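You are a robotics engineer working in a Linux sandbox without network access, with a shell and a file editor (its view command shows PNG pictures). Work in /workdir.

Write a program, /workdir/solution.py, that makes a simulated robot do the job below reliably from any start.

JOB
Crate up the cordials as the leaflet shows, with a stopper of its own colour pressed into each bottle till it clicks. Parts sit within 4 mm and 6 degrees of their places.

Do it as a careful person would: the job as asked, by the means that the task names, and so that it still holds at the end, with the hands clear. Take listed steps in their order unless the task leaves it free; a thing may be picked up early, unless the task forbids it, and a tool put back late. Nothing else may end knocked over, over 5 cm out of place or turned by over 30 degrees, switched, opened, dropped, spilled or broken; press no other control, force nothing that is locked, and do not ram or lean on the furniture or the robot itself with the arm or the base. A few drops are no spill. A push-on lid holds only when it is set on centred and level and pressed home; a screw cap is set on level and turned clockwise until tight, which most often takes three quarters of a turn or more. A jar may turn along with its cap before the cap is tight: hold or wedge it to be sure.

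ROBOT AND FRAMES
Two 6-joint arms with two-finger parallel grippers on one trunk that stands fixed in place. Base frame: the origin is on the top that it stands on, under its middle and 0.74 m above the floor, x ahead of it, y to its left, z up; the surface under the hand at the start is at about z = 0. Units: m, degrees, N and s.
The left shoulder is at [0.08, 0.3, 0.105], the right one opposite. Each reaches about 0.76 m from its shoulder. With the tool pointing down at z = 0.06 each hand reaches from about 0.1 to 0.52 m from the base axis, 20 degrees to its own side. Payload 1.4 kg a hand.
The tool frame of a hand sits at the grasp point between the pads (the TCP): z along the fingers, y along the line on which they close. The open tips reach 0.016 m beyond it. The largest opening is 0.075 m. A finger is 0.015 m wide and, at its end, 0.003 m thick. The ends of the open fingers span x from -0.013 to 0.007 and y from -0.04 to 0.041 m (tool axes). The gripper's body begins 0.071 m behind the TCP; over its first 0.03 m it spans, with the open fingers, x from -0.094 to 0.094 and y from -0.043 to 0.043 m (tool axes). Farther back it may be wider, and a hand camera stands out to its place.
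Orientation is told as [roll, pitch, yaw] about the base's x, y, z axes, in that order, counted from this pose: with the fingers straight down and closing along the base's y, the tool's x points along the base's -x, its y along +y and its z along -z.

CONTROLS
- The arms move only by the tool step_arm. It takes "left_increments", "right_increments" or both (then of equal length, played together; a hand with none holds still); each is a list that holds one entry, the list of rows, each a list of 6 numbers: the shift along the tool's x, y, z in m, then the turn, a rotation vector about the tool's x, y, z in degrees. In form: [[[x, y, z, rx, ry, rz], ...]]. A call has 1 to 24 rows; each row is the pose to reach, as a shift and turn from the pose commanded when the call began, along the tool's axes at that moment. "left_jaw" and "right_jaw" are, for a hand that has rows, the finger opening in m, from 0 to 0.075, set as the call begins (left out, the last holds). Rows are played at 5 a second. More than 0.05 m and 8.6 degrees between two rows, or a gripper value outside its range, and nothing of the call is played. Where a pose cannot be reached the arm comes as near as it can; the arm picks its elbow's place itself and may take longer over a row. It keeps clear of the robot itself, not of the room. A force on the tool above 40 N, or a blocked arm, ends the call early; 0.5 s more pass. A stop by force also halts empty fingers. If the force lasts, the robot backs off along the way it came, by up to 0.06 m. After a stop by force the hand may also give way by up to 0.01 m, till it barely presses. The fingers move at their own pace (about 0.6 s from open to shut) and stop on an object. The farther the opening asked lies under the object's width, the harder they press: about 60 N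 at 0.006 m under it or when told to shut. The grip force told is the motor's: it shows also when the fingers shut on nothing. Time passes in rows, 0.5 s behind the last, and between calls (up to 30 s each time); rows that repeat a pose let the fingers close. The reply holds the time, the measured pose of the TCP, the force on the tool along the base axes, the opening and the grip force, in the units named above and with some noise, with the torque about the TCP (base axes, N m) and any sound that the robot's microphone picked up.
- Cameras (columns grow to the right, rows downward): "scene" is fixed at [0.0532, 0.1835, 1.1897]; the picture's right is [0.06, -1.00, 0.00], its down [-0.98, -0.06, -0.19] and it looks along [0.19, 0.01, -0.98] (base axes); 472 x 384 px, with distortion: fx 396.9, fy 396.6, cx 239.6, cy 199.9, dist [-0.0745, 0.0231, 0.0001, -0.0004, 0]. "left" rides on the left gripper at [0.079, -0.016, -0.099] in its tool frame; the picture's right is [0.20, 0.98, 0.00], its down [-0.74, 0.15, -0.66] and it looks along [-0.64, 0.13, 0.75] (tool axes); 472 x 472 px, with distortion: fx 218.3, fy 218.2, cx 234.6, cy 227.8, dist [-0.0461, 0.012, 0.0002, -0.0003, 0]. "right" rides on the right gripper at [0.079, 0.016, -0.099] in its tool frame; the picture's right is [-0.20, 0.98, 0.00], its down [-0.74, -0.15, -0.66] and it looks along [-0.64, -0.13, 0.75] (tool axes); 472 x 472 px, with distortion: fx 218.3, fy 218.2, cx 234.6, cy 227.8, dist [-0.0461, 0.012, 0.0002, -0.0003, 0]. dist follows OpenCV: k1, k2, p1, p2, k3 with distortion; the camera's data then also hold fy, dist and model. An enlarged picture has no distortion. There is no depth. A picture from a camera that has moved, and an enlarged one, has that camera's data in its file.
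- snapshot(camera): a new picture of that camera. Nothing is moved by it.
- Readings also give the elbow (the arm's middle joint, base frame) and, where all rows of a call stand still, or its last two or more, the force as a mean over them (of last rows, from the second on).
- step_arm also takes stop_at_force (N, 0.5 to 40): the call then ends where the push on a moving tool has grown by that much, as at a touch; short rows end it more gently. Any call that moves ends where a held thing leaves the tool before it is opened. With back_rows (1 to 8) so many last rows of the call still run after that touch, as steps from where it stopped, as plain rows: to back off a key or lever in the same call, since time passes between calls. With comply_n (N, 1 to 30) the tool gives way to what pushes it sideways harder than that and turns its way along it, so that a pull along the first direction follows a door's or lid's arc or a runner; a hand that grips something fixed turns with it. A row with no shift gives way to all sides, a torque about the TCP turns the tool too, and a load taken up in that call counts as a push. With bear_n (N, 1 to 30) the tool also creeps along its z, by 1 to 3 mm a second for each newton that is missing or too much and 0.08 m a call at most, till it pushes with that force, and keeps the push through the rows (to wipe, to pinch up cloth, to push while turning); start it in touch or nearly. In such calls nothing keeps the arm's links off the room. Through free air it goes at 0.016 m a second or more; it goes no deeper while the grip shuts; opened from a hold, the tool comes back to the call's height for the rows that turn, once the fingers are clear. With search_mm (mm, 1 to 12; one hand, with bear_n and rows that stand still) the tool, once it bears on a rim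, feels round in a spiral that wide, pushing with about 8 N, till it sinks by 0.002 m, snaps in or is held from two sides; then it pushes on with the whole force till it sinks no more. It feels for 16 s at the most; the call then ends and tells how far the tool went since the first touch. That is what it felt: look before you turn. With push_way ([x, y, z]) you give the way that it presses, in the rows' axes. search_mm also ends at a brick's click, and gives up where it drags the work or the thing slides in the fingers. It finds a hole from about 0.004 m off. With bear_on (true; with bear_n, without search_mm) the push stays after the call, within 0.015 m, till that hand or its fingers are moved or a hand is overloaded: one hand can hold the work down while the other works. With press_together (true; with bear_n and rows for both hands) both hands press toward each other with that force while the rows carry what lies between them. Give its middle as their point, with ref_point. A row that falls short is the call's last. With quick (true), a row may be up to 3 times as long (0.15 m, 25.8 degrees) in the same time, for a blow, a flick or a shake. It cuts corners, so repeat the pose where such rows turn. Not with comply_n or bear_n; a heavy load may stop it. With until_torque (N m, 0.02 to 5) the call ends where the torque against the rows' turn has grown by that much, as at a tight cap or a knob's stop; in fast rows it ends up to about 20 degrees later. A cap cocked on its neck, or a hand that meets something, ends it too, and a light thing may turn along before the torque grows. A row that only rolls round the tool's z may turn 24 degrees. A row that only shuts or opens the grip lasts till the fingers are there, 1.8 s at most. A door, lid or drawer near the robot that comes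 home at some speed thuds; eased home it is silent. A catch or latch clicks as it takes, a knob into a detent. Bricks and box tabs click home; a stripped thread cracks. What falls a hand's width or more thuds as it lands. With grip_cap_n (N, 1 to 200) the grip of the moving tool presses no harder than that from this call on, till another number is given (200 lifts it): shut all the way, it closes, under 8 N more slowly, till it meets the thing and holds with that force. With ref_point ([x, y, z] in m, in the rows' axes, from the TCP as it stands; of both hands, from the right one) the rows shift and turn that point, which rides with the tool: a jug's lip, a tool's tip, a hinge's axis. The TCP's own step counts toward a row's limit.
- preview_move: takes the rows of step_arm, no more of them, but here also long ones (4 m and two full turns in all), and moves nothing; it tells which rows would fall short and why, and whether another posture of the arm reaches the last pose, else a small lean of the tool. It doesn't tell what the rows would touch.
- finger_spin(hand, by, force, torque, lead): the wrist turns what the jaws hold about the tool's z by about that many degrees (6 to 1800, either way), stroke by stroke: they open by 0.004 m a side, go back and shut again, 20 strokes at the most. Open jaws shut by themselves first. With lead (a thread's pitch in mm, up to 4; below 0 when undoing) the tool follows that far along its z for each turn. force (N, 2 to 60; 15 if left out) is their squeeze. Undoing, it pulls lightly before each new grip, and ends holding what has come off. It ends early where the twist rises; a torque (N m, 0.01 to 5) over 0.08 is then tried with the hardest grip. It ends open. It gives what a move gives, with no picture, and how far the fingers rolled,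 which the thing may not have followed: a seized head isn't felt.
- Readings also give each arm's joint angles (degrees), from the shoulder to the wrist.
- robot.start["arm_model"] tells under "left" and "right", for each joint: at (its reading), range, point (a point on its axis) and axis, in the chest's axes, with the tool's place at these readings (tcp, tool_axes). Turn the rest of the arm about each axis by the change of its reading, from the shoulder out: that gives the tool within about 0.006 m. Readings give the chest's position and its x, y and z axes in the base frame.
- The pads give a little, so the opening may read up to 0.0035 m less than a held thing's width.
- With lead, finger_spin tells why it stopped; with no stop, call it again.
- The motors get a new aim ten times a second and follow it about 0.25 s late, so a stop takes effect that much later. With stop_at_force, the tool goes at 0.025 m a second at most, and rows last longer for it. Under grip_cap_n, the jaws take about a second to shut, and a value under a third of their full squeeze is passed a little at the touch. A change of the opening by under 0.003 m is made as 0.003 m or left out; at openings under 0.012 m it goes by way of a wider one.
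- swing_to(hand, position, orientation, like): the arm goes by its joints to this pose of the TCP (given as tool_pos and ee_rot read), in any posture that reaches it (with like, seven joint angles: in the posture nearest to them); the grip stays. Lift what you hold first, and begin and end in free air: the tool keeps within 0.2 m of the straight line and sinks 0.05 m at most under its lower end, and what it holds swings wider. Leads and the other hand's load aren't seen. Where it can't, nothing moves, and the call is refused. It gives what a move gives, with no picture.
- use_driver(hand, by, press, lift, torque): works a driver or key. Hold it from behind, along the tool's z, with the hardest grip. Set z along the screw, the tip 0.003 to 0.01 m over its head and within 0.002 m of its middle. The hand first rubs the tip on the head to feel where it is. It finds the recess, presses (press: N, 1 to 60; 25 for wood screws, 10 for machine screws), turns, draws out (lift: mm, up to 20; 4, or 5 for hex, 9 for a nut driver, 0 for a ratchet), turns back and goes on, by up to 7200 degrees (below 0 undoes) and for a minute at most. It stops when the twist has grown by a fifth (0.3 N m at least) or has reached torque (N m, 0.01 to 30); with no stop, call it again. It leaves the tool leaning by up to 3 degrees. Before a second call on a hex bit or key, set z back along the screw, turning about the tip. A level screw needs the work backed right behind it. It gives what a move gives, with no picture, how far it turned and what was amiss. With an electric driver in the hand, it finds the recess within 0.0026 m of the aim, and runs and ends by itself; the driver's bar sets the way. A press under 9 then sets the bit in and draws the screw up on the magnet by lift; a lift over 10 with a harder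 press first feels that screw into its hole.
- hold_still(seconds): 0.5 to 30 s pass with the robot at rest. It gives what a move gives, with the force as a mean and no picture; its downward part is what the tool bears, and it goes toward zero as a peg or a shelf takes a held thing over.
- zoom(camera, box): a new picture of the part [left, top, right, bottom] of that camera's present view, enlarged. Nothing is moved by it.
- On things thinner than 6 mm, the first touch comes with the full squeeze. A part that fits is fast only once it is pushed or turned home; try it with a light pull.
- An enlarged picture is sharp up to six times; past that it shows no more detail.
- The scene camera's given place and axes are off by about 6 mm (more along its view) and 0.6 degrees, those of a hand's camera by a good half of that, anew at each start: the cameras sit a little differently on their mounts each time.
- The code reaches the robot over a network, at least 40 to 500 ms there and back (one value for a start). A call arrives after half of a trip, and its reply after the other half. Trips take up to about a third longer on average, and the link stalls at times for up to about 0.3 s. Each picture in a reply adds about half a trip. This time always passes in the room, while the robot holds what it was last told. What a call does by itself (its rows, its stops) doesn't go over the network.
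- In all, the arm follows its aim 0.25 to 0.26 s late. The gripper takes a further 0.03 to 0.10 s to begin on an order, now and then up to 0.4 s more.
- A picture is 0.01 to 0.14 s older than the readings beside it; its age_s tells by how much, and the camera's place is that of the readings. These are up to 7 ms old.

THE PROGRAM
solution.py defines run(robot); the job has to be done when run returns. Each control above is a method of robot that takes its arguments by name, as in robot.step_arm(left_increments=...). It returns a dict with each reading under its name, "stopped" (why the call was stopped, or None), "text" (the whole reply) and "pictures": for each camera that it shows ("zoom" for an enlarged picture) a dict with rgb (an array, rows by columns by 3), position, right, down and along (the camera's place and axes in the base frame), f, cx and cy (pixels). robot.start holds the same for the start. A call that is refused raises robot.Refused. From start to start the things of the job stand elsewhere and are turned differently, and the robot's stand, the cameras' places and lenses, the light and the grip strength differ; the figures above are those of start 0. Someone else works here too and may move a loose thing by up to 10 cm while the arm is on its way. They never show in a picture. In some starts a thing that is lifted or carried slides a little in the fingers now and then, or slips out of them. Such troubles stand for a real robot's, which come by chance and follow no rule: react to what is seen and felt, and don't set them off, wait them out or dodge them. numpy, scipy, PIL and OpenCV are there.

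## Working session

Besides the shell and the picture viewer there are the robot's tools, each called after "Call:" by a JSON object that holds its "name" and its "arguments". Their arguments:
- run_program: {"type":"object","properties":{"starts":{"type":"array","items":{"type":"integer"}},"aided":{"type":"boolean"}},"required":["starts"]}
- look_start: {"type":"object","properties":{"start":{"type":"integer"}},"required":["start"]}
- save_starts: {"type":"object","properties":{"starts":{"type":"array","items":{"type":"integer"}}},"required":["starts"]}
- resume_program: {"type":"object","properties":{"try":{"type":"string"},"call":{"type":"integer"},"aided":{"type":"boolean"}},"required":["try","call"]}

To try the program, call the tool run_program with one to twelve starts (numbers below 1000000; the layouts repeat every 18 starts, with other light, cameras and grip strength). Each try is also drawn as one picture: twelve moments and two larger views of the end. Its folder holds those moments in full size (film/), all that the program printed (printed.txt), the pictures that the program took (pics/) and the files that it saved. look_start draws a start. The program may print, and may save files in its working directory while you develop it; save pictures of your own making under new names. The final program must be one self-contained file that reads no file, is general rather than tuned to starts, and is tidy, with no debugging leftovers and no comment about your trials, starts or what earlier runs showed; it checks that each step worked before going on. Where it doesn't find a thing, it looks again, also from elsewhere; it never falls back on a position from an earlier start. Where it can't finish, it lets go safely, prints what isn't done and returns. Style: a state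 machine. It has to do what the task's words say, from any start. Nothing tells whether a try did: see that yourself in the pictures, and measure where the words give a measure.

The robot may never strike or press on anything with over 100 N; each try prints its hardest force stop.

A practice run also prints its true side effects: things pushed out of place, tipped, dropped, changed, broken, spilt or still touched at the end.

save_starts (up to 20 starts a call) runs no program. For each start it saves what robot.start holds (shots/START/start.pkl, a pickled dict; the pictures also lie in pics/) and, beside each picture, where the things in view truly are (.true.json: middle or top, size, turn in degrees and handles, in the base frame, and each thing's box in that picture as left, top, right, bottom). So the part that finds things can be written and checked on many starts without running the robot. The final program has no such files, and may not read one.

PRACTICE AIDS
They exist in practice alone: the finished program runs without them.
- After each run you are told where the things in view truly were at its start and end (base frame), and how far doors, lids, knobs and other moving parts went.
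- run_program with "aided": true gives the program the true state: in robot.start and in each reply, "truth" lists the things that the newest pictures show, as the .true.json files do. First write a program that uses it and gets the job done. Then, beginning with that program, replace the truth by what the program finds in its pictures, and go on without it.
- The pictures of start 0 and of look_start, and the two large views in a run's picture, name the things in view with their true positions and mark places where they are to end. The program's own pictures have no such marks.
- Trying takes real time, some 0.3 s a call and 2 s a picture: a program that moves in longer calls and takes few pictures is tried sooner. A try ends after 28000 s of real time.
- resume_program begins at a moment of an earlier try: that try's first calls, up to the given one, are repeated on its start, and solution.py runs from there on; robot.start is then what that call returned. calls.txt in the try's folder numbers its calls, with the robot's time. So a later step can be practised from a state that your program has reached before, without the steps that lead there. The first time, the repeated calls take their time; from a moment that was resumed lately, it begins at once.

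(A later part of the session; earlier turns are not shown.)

```bash
cd /workdir; cat src/shapes.py src/belief.py
```

```text
from kin import *

# ---------------------------------------------------------------- shapes
# An edge is an array of samples. Each holds a point, the tangent, a direction across the edge, and the way
# that the colour (log RGB) changes in that direction; a change of zero stands for any.

ANY = np.zeros(3)
LIGHTER, WHITER = unit([1, 1, 1.2]), unit([0.3, 0.5, 1])
HUES = {"plum": unit([0.1, -1, 0.6]), "apple": unit([0.2, 0.55, -1]), "rhubarb": unit([0.7, -1, 0.3])}


class Solid:
    """The convex hull of some corners."""

    def __init__(self, corners):
        planes = np.unique(ConvexHull(corners).equations.round(6), axis=0)
        self.normals, self.offsets = planes[:, :3], planes[:, 3]

    def distance(self, X):
        return (self.normals @ X.T + self.offsets[:, None]).max(0)

    def hides(self, eye, X, margin):
        a = (self.normals @ eye + self.offsets - margin)[:, None]
        b = self.normals @ X.T + (self.offsets - margin)[:, None]
        t = a / np.where(np.abs(a - b) < 1e-12, 1e-12, a - b)
        return np.where(a > 0, np.where(b > 0, 2, t), 0).max(0) < np.where((a <= 0) & (b > 0), t, 1).min(0)


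def corners(xs, ys, zs):
    return np.array([(x, y, z) for x in xs for y in ys for z in zs], float)


def box(xs, ys, zs):
    return Solid(corners(xs, ys, zs))


def circle(radius, z, angles):
    return np.c_[radius * np.cos(angles), radius * np.sin(angles), np.full(len(angles), z)]


def steps(a, b, step):
    """Points from a to b, both included, no farther apart than the step."""
    a, b = np.asarray(a, float), np.asarray(b, float)
    return np.linspace(a, b, int(np.ceil(np.linalg.norm(b - a) / step - 1e-9)) + 1)


def line_edge(a, b, step, across=ANY, change=ANY):
    a, b = np.asarray(a, float), np.asarray(b, float)
    n = int(np.clip(round(norm(b - a) / step), 1, 60))
    edge = np.empty((n, 12))
    edge[:, :3] = a + ((np.arange(n) + 0.5) / n)[:, None] * (b - a)
    edge[:, 3:] = np.concatenate([unit(b - a), across, change])
    return edge


def ring_edge(radius, z, angles, across, change):
    out = circle(1, 0, angles)
    return np.c_[circle(radius, z, angles), circle(1, 0, angles + np.pi / 2),
                 out * across[0] + UP * across[1], np.tile(change, (len(angles), 1))]


def frame_edges(x, y, z, step, inward):
    """A level rectangle that is lighter on its inner (1) or outer (-1) side."""
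    P = np.array([(-x, -y, z), (x, -y, z), (x, y, z), (-x, y, z)])
    return [line_edge(a, b, step, inward * np.cross(UP, unit(b - a)), LIGHTER) for a, b in zip(P, np.roll(P, -1, 0))]


def upright_edges(x, y, bottom, top, eye, step):
    """Those upright corners of a box that are on its outline."""
    return [line_edge((i * x, j * y, bottom), (i * x, j * y, top), step)
            for i in (-1, 1) for j in (-1, 1) if (eye[0] * i > x) != (eye[1] * j > y)]


class Shape:
    """Solids for occlusion and collision, and the edges seen from an eye. The origin is under the middle."""
    solids, height, radius = (), 0.0, 0.0

    def edges(self, eye, step):
        return []

    def distance(self, X):
        return np.min([solid.distance(X) for solid in self.solids], 0)

    def hides(self, eye, X, margin):
        return np.any([solid.hides(eye, X, margin) for solid in self.solids], 0)


class Crate(Shape):
    outer, inner, height, floor, radius = (0.0965, 0.065), (0.0865, 0.057), 0.074, 0.01, 0.123
    pitch, row = 0.059, 0.0295

    def __init__(self):
        (L, W), (l, w), top = self.outer, self.inner, (0, self.height)
        self.solids = [box((-L, L), (s * w, s * W), top) for s in (-1, 1)]
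        self.solids += [box((s * l, s * L), (-W, W), top) for s in (-1, 1)]

    def edges(self, eye, step):
        return (frame_edges(*self.outer, self.height, step, 1) + frame_edges(*self.inner, self.height, step, -1)
                + upright_edges(*self.outer, 0.005, self.height, eye, step))


class Rack(Shape):
    half, floor, height, radius, pitch = (0.095, 0.066), 0.012, 0.026, 0.117, 0.05

    def __init__(self):
        L, W = self.half
        self.solids = [box((-L, L), (-W, W), (0, self.floor))]
        self.solids += [box((-L, L), k * self.pitch + s * np.array([0.0028, 0.0088]), (self.floor, self.height))
                        for k in (-1, 0, 1) for s in (-1, 1)]


class Divider(Shape):
    height, half_thickness, half_slot, slot_end, mass = 0.086, 0.002, 0.0026, 0.0415, 0.04

    def __init__(self, length, slots, slots_up):
        self.half, self.radius = length / 2, np.hypot(length, self.height) / 2
        h, H, s, end = self.half, self.height, self.half_slot, self.slot_end
        self.solids = [box((-h, h), (-self.half_thickness, self.half_thickness), (0, H))]
        slotted = [(h, H)]
        for x in sorted(slots, reverse=True):
            slotted += [(x + s + 0.003, H), (x + s, H - 0.004), (x + s, end),
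                        (x - s, end), (x - s, H - 0.004), (x - s - 0.003, H)]
        outline = np.array(slotted + [(-h, H), (-h, 0), (h, 0)])
        self.outline = outline if slots_up else (outline * [1, -1] + [0, H])[::-1]
        self.balls = np.array([(x, 0, z, 0.002) for x in steps(0.002 - h, h - 0.002, 0.014)
                               for z in steps(0.002, H - 0.002, 0.017)])

    def edges(self, eye, step):
        t, found = self.half_thickness, []
        for a, b in zip(self.outline, np.roll(self.outline, -1, 0)):
            if norm(b - a) < 0.01:
                continue
            out = unit([b[1] - a[1], 0, a[0] - b[0]])
            rim_seen = out @ (eye - [a[0], 0, a[1]]) > 0
            for side in (-1, 1):
                face_seen = eye[1] * side > t
                if rim_seen or face_seen:
                    change = LIGHTER if face_seen and rim_seen and out[2] > 0.9 else ANY
                    across = out - [0, side, 0] if change is LIGHTER else ANY
                    found.append(line_edge((a[0], side * t, a[1]), (b[0], side * t, b[1]), step, across, change))
        return found


class Block(Shape):
    half, height, radius, pitch, hole = (0.15, 0.021), 0.014, 0.152, 0.05, 0.0102

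    def __init__(self):
        L, W = self.half
        self.solids = [box((-L, L), (-W, W), (0, self.height))]

    def edges(self, eye, step):
        hole = ring_edge(self.hole, self.height, np.arange(8) * np.pi / 4, (1, 0), LIGHTER)
        holes = [hole + np.eye(12)[0] * self.pitch * k for k in np.arange(6) - 2.5]
        return frame_edges(*self.half, self.height, step, 1) + holes


class Leaflet(Shape):
    """A board that faces along -x and leans back on a prop."""
    half, height, radius, front, ridge, back = 0.21, 0.265, 0.27, -0.094, 0.05, 0.0965

    def __init__(self):
        self.solids = [Solid([(x, y, z) for x, z in ((self.front, 0), (self.ridge, self.height), (self.back, 0))
                              for y in (-self.half, self.half)])]

    def edges(self, eye, step):
        P = np.array([(self.front, -self.half, 0.002), (self.front, self.half, 0.002),
                      (self.ridge, self.half, self.height), (self.ridge, -self.half, self.height)])
        return [line_edge(a, b, step, P.mean(0) - (a + b) / 2, WHITER) for a, b in zip(P, np.roll(P, -1, 0))]


class Turned(Shape):
    """A body of revolution. The profile runs from the bottom up: radius, height, and the paint of the face above."""

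    def __init__(self, profile, hulls, hue):
        self.profile, self.paints = np.array([p[:2] for p in profile]), [p[2] for p in profile]
        self.hue, self.height = hue, self.profile[-1, 1]
        self.radius = np.hypot(self.height / 2, self.profile[:, 0].max())
        around = np.arange(14) * np.pi / 7
        self.solids = [Solid(np.concatenate([circle(r, z, around) for r, z in hull])) for hull in hulls]
        rise = np.diff(self.profile, axis=0)
        self.normals = unit(np.c_[rise[:, 1], -rise[:, 0]])

    def contrast(self, paint, beside=None):
        """How the colour changes on to a paint from the one beside it, or from the background."""
        if paint == "white":
            return unit(0.5 * WHITER - self.hue) if beside == "colour" else WHITER
        if paint == "colour":
            return -self.contrast(beside, paint) if beside == "white" else self.hue
        return None

    def edges(self, eye, step):
        bearing, away, found = np.arctan2(eye[1], eye[0]), max(np.hypot(eye[0], eye[1]), 1e-6), []
        for k, (nr, nz) in enumerate(self.normals):
            (r0, z0), (r1, z1) = self.profile[k:k + 2]
            change = self.contrast(self.paints[k])
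            cosine = (nr * r0 - nz * (eye[2] - z0)) / (nr * away + 1e-12)
            if change is not None and abs(cosine) < 0.97 and z1 - z0 > 0.004:
                for a in bearing + np.arccos(cosine) * np.array([-1, 1]):
                    c, s = np.cos(a), np.sin(a)
                    found.append(line_edge((r0 * c, r0 * s, z0), (r1 * c, r1 * s, z1), step,
                                           (-nr * c, -nr * s, -nz), change))
            if k:
                found += self.ring_edges(k, bearing, away, eye[2], step)
        return found

    def ring_edges(self, k, bearing, away, level, step):
        r, z = self.profile[k]
        n = int(np.clip(2 * np.pi * r / step, 10, 48))
        angles = (np.arange(n) + 0.5) * 2 * np.pi / n
        facing = self.normals[k - 1:k + 1] @ np.array([away * np.cos(angles) - r, np.full(n, level - z)])
        below, above = facing / np.hypot(away, level - z)
        lower, upper = self.paints[k - 1:k + 1]
        inward = -self.normals[k - 1:k + 1].sum(0)
        rise = np.array([inward[1], -inward[0]])
        both = (below > 0.25) & (above > 0.25) & (lower != upper)
        cases = [((below > 0) & (above < 0), inward, self.contrast(lower)),
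                 ((above > 0) & (below < 0), inward, self.contrast(upper)),
                 (both, rise, self.contrast(upper, lower)) if upper else (both, -rise, self.contrast(lower))]
        return [ring_edge(r, z, bearing + angles[seen], across, change)
                for seen, across, change in cases if change is not None and seen.any()]


class Bottle(Turned):
    mass, body, neck, lip = 0.25, 0.026, 0.013, 0.0142

    def __init__(self, flavour):
        profile = [(0, 0, None), (0.026, 0, None), (0.026, 0.02, "colour"), (0.0262, 0.0465, "colour"),
                   (0.0262, 0.053, "white"), (0.0262, 0.086, "colour"), (0.0261, 0.097, "colour"),
                   (0.0235, 0.111, "colour"), (0.0158, 0.127, "colour"), (0.013, 0.136, None), (0.013, 0.165, None),
                   (0, 0.165, None)]
        hulls = [[(0.0262, 0), (0.0262, 0.097), (0.0235, 0.111), (0.012, 0.136)], [(0.014, 0.128), (0.014, 0.165)]]
        super().__init__(profile, hulls, HUES[flavour])
        self.balls = np.r_[[(0, 0, z, 0.027) for z in (0.026, 0.045, 0.064, 0.083, 0.102)],
                           [(0, 0, 0.125, 0.018), (0, 0, 0.15, 0.015)],
                           np.c_[circle(0.02, 0.006, np.arange(10) * np.pi / 5), np.full(10, 0.006)]]


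class Stopper(Turned):
    mass, plug, head = 0.008, 0.015, 0.015

    def __init__(self, flavour):
        profile = [(0, 0, None), (0.0092, 0, None), (0.0092, 0.015, None), (0.015, 0.015, "colour"),
                   (0.015, 0.027, "colour"), (0.013, 0.029, "colour"), (0, 0.029, None)]
        hulls = [[(0.007, 0), (0.0092, 0.0025), (0.0092, 0.015)], [(0.015, 0.015), (0.015, 0.027), (0.013, 0.029)]]
        super().__init__(profile, hulls, HUES[flavour])
        self.balls = np.r_[[(0, 0, 0.009, 0.009)], np.c_[circle(0.008, 0.022, np.arange(6) * np.pi / 3), np.full(6, 0.007)]]
from shapes import *

# ---------------------------------------------------------------- what is believed
# One Kalman filter holds the errors of the arms and cameras and the poses of all things.


class Belief:
    SIZE = 210

    def __init__(self):
        self.covariance, self.estimates = np.zeros((self.SIZE, self.SIZE)), []

    def values(self):
        return [e.value for e in self.estimates]

    def shift(self, values, change):
        """Sets every estimate to its entry in values plus its part of the change."""
        for e, value in zip(self.estimates, values):
            e.value = value + change[e.rows] if value.ndim == 1 else value @ twist(change[e.rows])


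class Estimate:
    """Six numbers of the filter: a vector, or a pose whose error is counted in its own frame."""

    def __init__(self, belief, value, sigmas):
        self.belief, self.rows = belief, slice(6 * len(belief.estimates), 6 * len(belief.estimates) + 6)
        belief.estimates.append(self)
        self.reset(value, sigmas)

    def fade(self, kept):
        self.belief.covariance[self.rows] *= kept
        self.belief.covariance[:, self.rows] *= kept

    def loosen(self, sigmas, frame=np.eye(4)):
        A = adjoint(frame) * sigmas
        self.belief.covariance[self.rows, self.rows] += A @ A.T

    def reset(self, value, sigmas, frame=np.eye(4)):
        self.value = np.array(value, float)
        self.fade(0)
        self.loosen(sigmas, frame)

    def mounted(self, T=np.eye(4), jacobian=None):
        """This pose on top of another, and how it moves (in the base frame) with the filter's errors."""
        T = T @ self.value
        jacobian = np.zeros((6, Belief.SIZE)) if jacobian is None else jacobian.copy()
        jacobian[:, self.rows] += adjoint(T)
        return T, jacobian


class Thing:
    """A thing of the job. Its pose is counted from what bears it: the table (None), another thing or an arm."""

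    def __init__(self, belief, kind, shape, flavour=None):
        self.kind, self.shape, self.flavour = kind, shape, flavour
        self.name = f"{flavour} {kind}" if flavour else kind
        self.place, self.bearer, self.known = Estimate(belief, np.eye(4), 0), None, False

    def frame(self):
        return self.place.mounted(*self.bearer.frame()) if self.bearer else self.place.mounted()

    @property
    def pose(self):
        return self.bearer.pose @ self.place.value if self.bearer else self.place.value

    @property
    def middle(self):
        return apply(self.pose, UP * self.shape.height / 2)

    def put(self, T, sigmas, bearer=None, about=None):
        """Takes a new pose; the sigmas are counted in the frame `about`, else level at the thing's foot."""
        about = flat_pose(*T[:2, 3], z=T[2, 3]) if about is None else about
        self.place.reset(inv(bearer.pose) @ T if bearer else T, sigmas, inv(T) @ about)
        self.bearer, self.known = bearer, True


class Arm:
    """Where an arm truly is, given what its motors read."""
    FLEX = np.radians([0, 0.03, 0.19, 0.25, 0.9, 0])
    PLAY = np.radians([0.13, 0.02, 0.01, 0.02, 0.05, 0.08])
    WOBBLE = spread(0.0004, 0.08 * DEG)

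    def __init__(self, belief, hand, start):
        self.hand, self.nominal_foot = hand, flat_pose(0.06, 0.3 * SIDE[hand])
        tool = pose(start[hand + "_tool_pos"], from_rpy(start[hand + "_ee_rot"]))
        self.nominal_mount = inv(tool) @ camera_pose(start["pictures"][hand])
        self.foot = Estimate(belief, self.nominal_foot, np.array([0.006, 0.006, 0.003, 0.012, 0.012, 0.002]))
        self.zero = Estimate(belief, np.zeros(6), np.radians([1.5, 1.5, 2, 2.5, 3, 2.5]))
        self.flex = Estimate(belief, self.FLEX, self.FLEX * 0.5)
        self.play = Estimate(belief, self.PLAY, self.PLAY * 0.4)
        self.wobble = Estimate(belief, np.eye(4), self.WOBBLE)
        self.mount = Estimate(belief, self.nominal_mount, spread(0.0035, 0.35 * DEG))
        self.reading, self.trail = inverse(self.nominal_foot, tool), np.zeros(6)
        self.jaw, self.load, self.payload = start[hand + "_grip_width"], None, 0.0

    def take_reading(self, q):
        change = q - self.reading
        self.trail = np.clip(self.trail + change / self.PLAY, -1, 1)
        kept = np.exp(-np.abs(change).max() / 0.3)
        self.wobble.value = twist(untwist(self.wobble.value) * kept)
        self.wobble.fade(kept)
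        self.wobble.loosen(self.WOBBLE * np.sqrt(1 - kept ** 2))
        self.reading = q

    def payload_torques(self, frames):
        if self.load is None:
            return np.zeros(6)
        middle = apply(frames[6] @ self.load.place.value, UP * self.load.shape.height * 0.4)
        return joint_torques(frames, middle, -9.81 * self.load.shape.mass * UP)

    def torques(self, q):
        frames = link_frames(self.nominal_foot, q + self.zero.value)
        return weight_torques(frames) + self.payload_torques(frames)

    def bent(self, q):
        """The true joint angles at a reading."""
        return q + self.zero.value + self.flex.value * self.torques(q) - self.play.value * self.trail

    def unbent(self, joints):
        """The reading at which the true joint angles are these."""
        q = joints - self.zero.value
        return q + joints - self.bent(q)

    @property
    def joints(self):
        return self.bent(self.reading)

    @property
    def pose(self):
        return forward(self.foot.value, self.joints) @ self.wobble.value

    def frame(self):
        foot, jacobian = self.foot.mounted()
        frames = link_frames(foot, self.joints)
        twists = joint_twists(frames)
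        jacobian[:, self.zero.rows] = twists
        jacobian[:, self.flex.rows] = twists * self.torques(self.reading)
        jacobian[:, self.play.rows] = -twists * self.trail
        return self.wobble.mounted(frames[6], jacobian)

    def balls(self):
        frames = link_frames(self.foot.value, self.joints)
        frames[6] = frames[6] @ self.wobble.value
        return arm_balls(frames, hand_balls(self.hand, self.jaw))

    def camera(self):
        return self.mount.mounted(*self.frame())


def camera_pose(picture):
    return pose(picture["position"], orthonormal(np.array([picture[k] for k in ("right", "down", "along")]).T))
```

```bash
cd /workdir; cat src/vision.py src/space.py
```

```text
from belief import *

# ---------------------------------------------------------------- fitting the belief to a picture


class View:
    """A picture, with the function that gives its camera's pose."""

    def __init__(self, picture, camera):
        self.rgb, self.camera = picture["rgb"], camera
        self.focal = np.array([picture["f"], picture.get("fy", picture["f"])])
        self.centre = np.array([picture["cx"], picture["cy"]])
        self.bulge = picture["dist"][:2] if picture.get("dist") is not None else (0, 0)
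        self.size = np.array(self.rgb.shape[1::-1])
        self.log = np.log(self.rgb.astype(np.float32) + 20)

    def project(self, Y):
        """Pixels of points in the camera's frame."""
        xy = Y[..., :2] / np.maximum(Y[..., 2:], 1e-3)
        r2 = np.minimum((xy ** 2).sum(-1, keepdims=True), 3)
        return xy * (1 + self.bulge[0] * r2 + self.bulge[1] * r2 * r2) * self.focal + self.centre

    def pixels(self, X):
        return self.project(apply(inv(self.camera()[0]), X))

    def shows(self, uv, border=0):
        return ((uv >= border) & (uv <= self.size - 1 - border)).all(-1)


def behind_balls(eye, X, balls):
    """Which points are hidden from the eye by any of the balls (x, y, z, radius)."""
    centres, radii = balls[:, :3] - eye, balls[:, 3]
    apart = norm(centres) > radii + 0.005
    centres, radii = centres[apart], radii[apart]
    depth = norm(X - eye)
    along = np.clip(unit(X - eye) @ centres.T, 0, depth[:, None])
    gaps = (centres ** 2).sum(1) - 2 * along * (unit(X - eye) @ centres.T) + along ** 2
    return (gaps < radii ** 2).any(1)


def hidden(eye, X, things, balls, owner=None):
    covered = behind_balls(eye, X, balls)
    rays = unit(X - eye)
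    for thing in things:
        to_middle = thing.middle - eye
        near = ~covered & (to_middle @ to_middle - (rays @ to_middle) ** 2 < (thing.shape.radius + 0.005) ** 2)
        if near.any():
            back = inv(thing.pose)
            margin = -0.0007 if thing is owner else 0.001
            covered[near] = thing.shape.hides(apply(back, eye), apply(back, X[near]), margin)
    return covered


class Outline:
    """The samples of one thing's edges that a view should show."""
    SPACING = 8

    def __init__(self, view, thing, things, balls):
        self.view, self.thing = view, thing
        C, T = view.camera()[0], thing.pose
        self.scale = view.focal[0] / max(norm(thing.middle - C[:3, 3]), 0.05)
        edges = thing.shape.edges(apply(inv(T), C[:3, 3]), self.SPACING / self.scale)
        self.samples = np.concatenate(edges + [np.zeros((0, 12))])
        self.edge = np.repeat(np.arange(len(edges)), [len(e) for e in edges])
        X = apply(T, self.samples[:, :3])
        Y = apply(inv(C), X)
        seen = (Y[:, 2] > 0.02) & view.shows(view.project(Y), 5)
        if seen.any():
            seen[seen] = ~hidden(C[:3, 3], X[seen], things, balls, thing)
        self.samples, self.edge = self.samples[seen], self.edge[seen]

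    def linearise(self, C, camera_jacobian):
        """Finds pixels and normals, and how they shift with the thing's own small motion against the camera."""
        T, jacobian = self.thing.frame()
        self.from_errors = adjoint(inv(T)) @ (jacobian - camera_jacobian)
        M, X = inv(C) @ T, self.samples[:, :3]
        Y = apply(M, X)
        self.uv = self.view.project(Y)
        G = (self.view.project(Y[:, None] + 1e-5 * M[:3, :3].T) - self.uv[:, None]) / 1e-5
        tangent = unit(np.einsum("nji,nj->ni", G, self.samples[:, 3:6]))
        self.normal = np.c_[-tangent[:, 1], tangent[:, 0]]
        g = np.einsum("nji,ni->nj", G, self.normal)
        flip = np.where((g * self.samples[:, 6:9]).sum(1) < 0, -1, 1)[:, None]
        self.normal, g = self.normal * flip, g * flip
        self.slopes = np.c_[g, np.cross(X, g)]

    def strengths(self, reach):
        """How well the picture shows each sample's edge at every half pixel along its normal."""
        offsets, beside = np.arange(-reach - 5, reach + 5.1, 0.5), np.array([-2.5, -0.8, 0.8, 2.5])
        tangent = self.normal[:, ::-1] * [1, -1]
        uv = self.uv[:, None, None] + offsets[:, None, None] * self.normal[:, None, None]
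        uv = (uv + beside[:, None] * tangent[:, None, None]).astype(np.float32).reshape(len(self.uv), -1, 2)
        colour = cv2.remap(self.view.log, uv, None, cv2.INTER_LINEAR, borderMode=cv2.BORDER_REPLICATE)
        colour = colour.reshape(len(uv), len(offsets), len(beside), 3).mean(2)
        fine = 2 * ndimage.gaussian_filter1d(colour, 1.6, axis=1, order=1)
        sharp = fine - 2 * ndimage.gaussian_filter1d(colour, 6, axis=1, order=1)
        change = self.samples[:, None, 9:]
        signed = np.minimum((fine * change).sum(-1), (sharp * change).sum(-1))
        unsigned = 0.7 * norm(sharp) * ((fine * sharp).sum(-1) > 0)
        return np.where(change.any(-1), np.maximum(signed, 0), unsigned)[:, 10:-10]

    def match(self, window):
        """Finds the edge near each sample: its offset in pixels and how far it can be trusted."""
        strength = self.strengths(5)
        offsets = np.arange(-4.5, 4.6, 0.5)
        before, at, after = strength[:, :-2], strength[:, 1:-1], strength[:, 2:]
        merit = np.sqrt(at) * np.exp(-0.5 * (offsets / window) ** 2) * ((at > before) & (at >= after))
        pick = np.arange(len(at)), merit.argmax(1)
        a, b, c = before[pick], at[pick] * (merit[pick] > 0), after[pick]
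        self.offset = offsets[pick[1]] + np.clip(0.25 * (a - c) / np.minimum(a - 2 * b + c, -1e-9), -0.25, 0.25)
        self.trust = b * b / (b * b + 0.02 ** 2) / (1 + (self.offset / window) ** 2) ** 2

    def information(self):
        """Normal equations of the matches. The samples of one edge share a bias, so they count for less."""
        shared = 0.25 ** 2 + (0.00012 * self.scale) ** 2
        weight = self.trust / (0.35 ** 2 + shared * np.bincount(self.edge, self.trust)[self.edge])
        return self.slopes.T @ (self.slopes * weight[:, None]), self.slopes.T @ (weight * self.offset)

    @property
    def support(self):
        return self.trust.mean() if len(self.edge) else 0.0


def stacked(outlines, view):
    C, jacobian = view.camera()
    for outline in outlines:
        outline.linearise(C, jacobian)
    return np.concatenate([outline.from_errors for outline in outlines])


def coarse_change(belief, view, outlines, rng):
    """Searches the likely errors for those that bring the most samples on to edges."""
    A = stacked(outlines, view)
    variances, axes = np.linalg.eigh(A @ belief.covariance @ A.T)
    sigmas = np.sqrt(np.maximum(variances, 1e-14))
    shifts = np.concatenate([o.slopes @ (axes * sigmas)[6 * k:6 * k + 6] for k, o in enumerate(outlines)])
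    effects, ways = np.linalg.eigh(shifts.T @ shifts / len(shifts))
    ways = ways[:, effects > 0.4 ** 2][:, -9:]
    if not ways.size:
        return np.zeros(Belief.SIZE)
    shifts = shifts @ ways
    extent, count = np.sqrt((shifts ** 2).sum(1).mean()), ways.shape[1]
    reach = int(np.clip(3.5 * extent, 6, 70))
    strength = np.concatenate([o.strengths(reach) for o in outlines])
    strength = strength / (strength + 0.05)
    rows = np.arange(len(shifts)) * strength.shape[1]
    tries = np.r_[np.zeros((1, count)), rng.normal(size=(min(2500, int(300 * extent) + 200), count)) * 1.2]
    for blur in [b for b in (8, 5.6, 4, 2.8, 2, 1.4, 1, 0.7) if b < max(extent * 0.6, 1.1)]:
        soft = ndimage.gaussian_filter1d(strength, 2 * blur, axis=1, mode="constant").ravel()
        places = np.clip(((tries @ shifts.T + reach) * 2 + 0.5).astype(int), 0, strength.shape[1] - 1)
        best = tries[np.argsort(0.001 * (tries ** 2).sum(1) - soft[places + rows].mean(1))[:40]]
        scatter = np.linalg.cholesky(np.linalg.inv(2 * np.eye(count) + 4 * shifts.T @ shifts / len(rows) / blur ** 2))
        tries = np.r_[best, best[(40 * rng.random(500) ** 2).astype(int)] + rng.normal(size=(500, count)) @ scatter.T]
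    return belief.covariance @ A.T @ (axes / sigmas) @ ways @ best[0]


def fit_view(belief, view, wanted, things, balls, rng, search=True):
    """Corrects the belief so that the wanted things match the view. Returns their outlines, with their support."""
    def outlines_now():
        covering = balls()
        return [o for o in (Outline(view, t, things, covering) for t in wanted) if len(o.edge) >= 6]

    before, change = belief.values(), np.zeros(Belief.SIZE)
    outlines = outlines_now()
    if outlines and search:
        change = coarse_change(belief, view, outlines, rng)
        belief.shift(before, change)
        outlines = outlines_now()
    used, gain = outlines, None
    for window in (2, 1.5, 1.2, 1) if outlines else ():
        stacked(outlines, view)
        for outline in outlines:
            outline.match(window)
        used = [o for o in outlines if o.support > (0.25 if window < 1.3 else 0.1)]
        if not used:
            break
        A = np.concatenate([o.from_errors for o in used])
        H, g = np.zeros((len(A), len(A))), np.zeros(len(A))
        for k, outline in enumerate(used):
            H[6 * k:6 * k + 6, 6 * k:6 * k + 6], g[6 * k:6 * k + 6] = outline.information()
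        PA = belief.covariance @ A.T
        gain = np.linalg.solve((np.eye(len(A)) + H @ A @ PA).T, PA.T).T
        change = gain @ (g + H @ A @ change)
        belief.shift(before, change)
    if used:
        covariance = belief.covariance - gain @ H @ PA.T
        belief.covariance = (covariance + covariance.T) / 2
    else:
        belief.shift(before, np.zeros(Belief.SIZE))
    return outlines
from vision import *

# ---------------------------------------------------------------- free space and routes

LEVERS = np.array([0.55, 0.55, 0.45, 0.27, 0.22, 0.16])
LINK_COUNT = sum(len(balls) for balls in LINK_BALLS)
BASE_COUNT = len(LINK_BALLS[0]) + len(LINK_BALLS[1])


def travel(change):
    """Roughly how far the hand goes for a change of the joint angles."""
    return norm(change * LEVERS)


def ball_gaps(a, b):
    """Least gap of each of the balls a to any of the balls b."""
    squares = (a[..., :3] ** 2).sum(-1)[..., None] + (b[..., :3] ** 2).sum(-1)[..., None, :]
    squares = squares - 2 * a[..., :3] @ np.swapaxes(b[..., :3], -1, -2)
    return (np.sqrt(np.maximum(squares, 0)) - b[..., None, :, 3]).min(-1) - a[..., 3]


class Space:
    """Where one arm can go among the things and the rest of the robot. Postures are true joint angles."""
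    NEAR, LINK_SLACK, ROBOT_SLACK = 0.03, 0.005, 0.01

    def __init__(self, arm, things, robot_balls, far_x, floor=0.0):
        self.foot, self.robot_balls, self.far_x, self.floor = arm.foot.value, robot_balls, far_x, floor
        error = arm.joints - arm.reading
        self.low, self.high = LOWEST + error + 1.5 * DEG, HIGHEST + error - 1.5 * DEG
        self.obstacles = [(t.shape, t.pose) for t in things]

    def solve(self, T):
        q = inverse(self.foot, T)
        return np.where(((q >= self.low) & (q <= self.high)).all(-1)[..., None], q, np.nan)

    def slack(self, q):
        """Angle left to the nearest joint limit."""
        return np.minimum(q - self.low, self.high - q).min(-1)

    def clearance(self, Q, on_tool, extra=()):
        """Least distance to anything for each posture, up to NEAR; extra holds more shapes with their poses."""
        if len(Q) > 400:
            return np.concatenate([self.clearance(Q[k:k + 400], on_tool, extra) for k in range(0, len(Q), 400)])
        balls = arm_balls(link_frames(self.foot, Q), on_tool)
        balls[:, :LINK_COUNT, 3] += self.LINK_SLACK
        least = np.full(len(Q), self.NEAR)
        moving = balls[:, BASE_COUNT:]
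        least = np.minimum(least, (moving[..., 2] - moving[..., 3]).min(1) - self.floor)
        least = np.minimum(least, self.far_x - (moving[..., 0] + moving[..., 3]).max(1))
        bulky = balls[:, np.r_[np.ones(LINK_COUNT, bool), (on_tool[:, 3] > 0.008) | (np.arange(len(on_tool)) % 4 == 0)]]
        least = np.minimum(least, ball_gaps(bulky[:, LINK_COUNT:], balls[:, :BASE_COUNT]).min(1))
        lowest, highest = bulky[..., :3].min((0, 1)) - 0.16, bulky[..., :3].max((0, 1)) + 0.16
        near = ((self.robot_balls[:, :3] > lowest) & (self.robot_balls[:, :3] < highest)).all(1)
        if near.any():
            least = np.minimum(least, ball_gaps(bulky, self.robot_balls[near]).min(1) - self.ROBOT_SLACK)
        owner, flat = np.repeat(np.arange(len(Q)), balls.shape[1]), balls.reshape(-1, 4)
        low = flat[:, 2] - flat[:, 3] < Leaflet.height + self.NEAR
        owner, (x, y, z, radius) = owner[low], flat[low].T.copy()
        for shape, T in self.obstacles + list(extra):
            mx, my, mz = apply(T, UP * shape.height / 2)
            near = np.flatnonzero((x - mx) ** 2 + (y - my) ** 2 + (z - mz) ** 2 < (radius + shape.radius + self.NEAR) ** 2)
            if len(near):
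                local = apply(inv(T), np.c_[x[near], y[near], z[near]])
                np.minimum.at(least, owner[near], shape.distance(local) - radius[near])
        return least


class Router:
    """Finds a route between two postures (RRT-connect). It may be as tight near its ends as the ends are."""

    def __init__(self, space, on_tool, rng, upright=None, margin=0.018):
        self.space, self.on_tool, self.rng, self.upright, self.margin = space, on_tool, rng, upright, margin

    def free(self, Q):
        tool = forward(self.space.foot, Q)
        needed = np.full(len(Q), self.margin)
        for place, room in self.ends:
            needed = np.minimum(needed, room - 0.001 + 0.2 * np.maximum(norm(tool[:, :3, 3] - place) - 0.005, 0))
        free = self.space.clearance(Q, self.on_tool) >= needed
        return free if self.upright is None else free & (tool[:, 2, :3] @ self.upright > np.cos(20 * DEG))

    def advance(self, a, b):
        """The farthest free posture on the line from a to b, and whether that is b."""
        Q = np.linspace(a, b, int(travel(b - a) / 0.012) + 2)[1:]
        free = self.free(Q)
        if free.all():
            return b, True
        return (Q[free.argmin() - 2] if free.argmin() > 1 else None), False

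    def waypoints(self, start, goal):
        """Free postures at random, with the tool turned much as it is at either end."""
        n, ends = 500, forward(self.space.foot, np.array([start, goal]))
        T = ends[self.rng.integers(2, size=n)]
        places = ends[0, :3, 3] + self.rng.random((n, 1)) * (ends[1, :3, 3] - ends[0, :3, 3])
        places = np.where(self.rng.random((n, 1)) < 0.5, places, T[:, :3, 3])
        places += self.rng.normal(size=(n, 3)) * self.rng.uniform(0.01, 0.14, (n, 1)) + UP * 0.04
        T = pose(places) @ turn(2, self.rng.normal(size=n) * 0.5) @ pose(R=T[:, :3, :3])
        Q = self.space.solve(T @ turn(1, self.rng.normal(size=n) * (0.35 if self.upright is None else 0.12)))
        Q = Q[~np.isnan(Q[:, 0])]
        return Q[self.free(Q)] if len(Q) else Q

    def route(self, start, goal, effort=240):
        ends = np.array([start, goal])
        self.ends = list(zip(forward(self.space.foot, ends)[:, :3, 3], self.space.clearance(ends, self.on_tool)))
        if self.advance(start, goal)[1]:
            return ends
        trees, pool = ([[start]], [[goal]]), []
        for attempt in range(effort):
            pool = pool or list(self.waypoints(start, goal)[:60]) or [(start + goal) / 2]
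            near = self.grow(trees[attempt % 2], pool.pop())
            far = self.grow(trees[1 - attempt % 2], near[-1]) if near else None
            if far and np.array_equal(far[-1], near[-1]):
                path = near + far[-2::-1]
                return self.shorten(path[::-1] if attempt % 2 else path)
        return None

    def grow(self, tree, target):
        """A tree is a list of branches, each from the root on. Returns the new branch toward the target."""
        branch = tree[travel(np.array([b[-1] for b in tree]) - target).argmin()]
        reached = self.advance(branch[-1], target)[0]
        if reached is None:
            return None
        tree.append(branch + [reached])
        return tree[-1]

    def shorten(self, path):
        for _ in range(25):
            if len(path) < 3:
                break
            i, j = np.sort(self.rng.choice(len(path) - 1, 2, replace=False))
            a, b = (path[k] + max(0, min(1, self.rng.uniform(-0.3, 1.3))) * (path[k + 1] - path[k]) for k in (i, j))
            if self.advance(a, b)[1]:
                path = path[:i + 1] + [a, b] + path[j + 1:]
                path = [q for k, q in enumerate(path) if k == 0 or travel(q - path[k - 1]) > 1e-9]
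```

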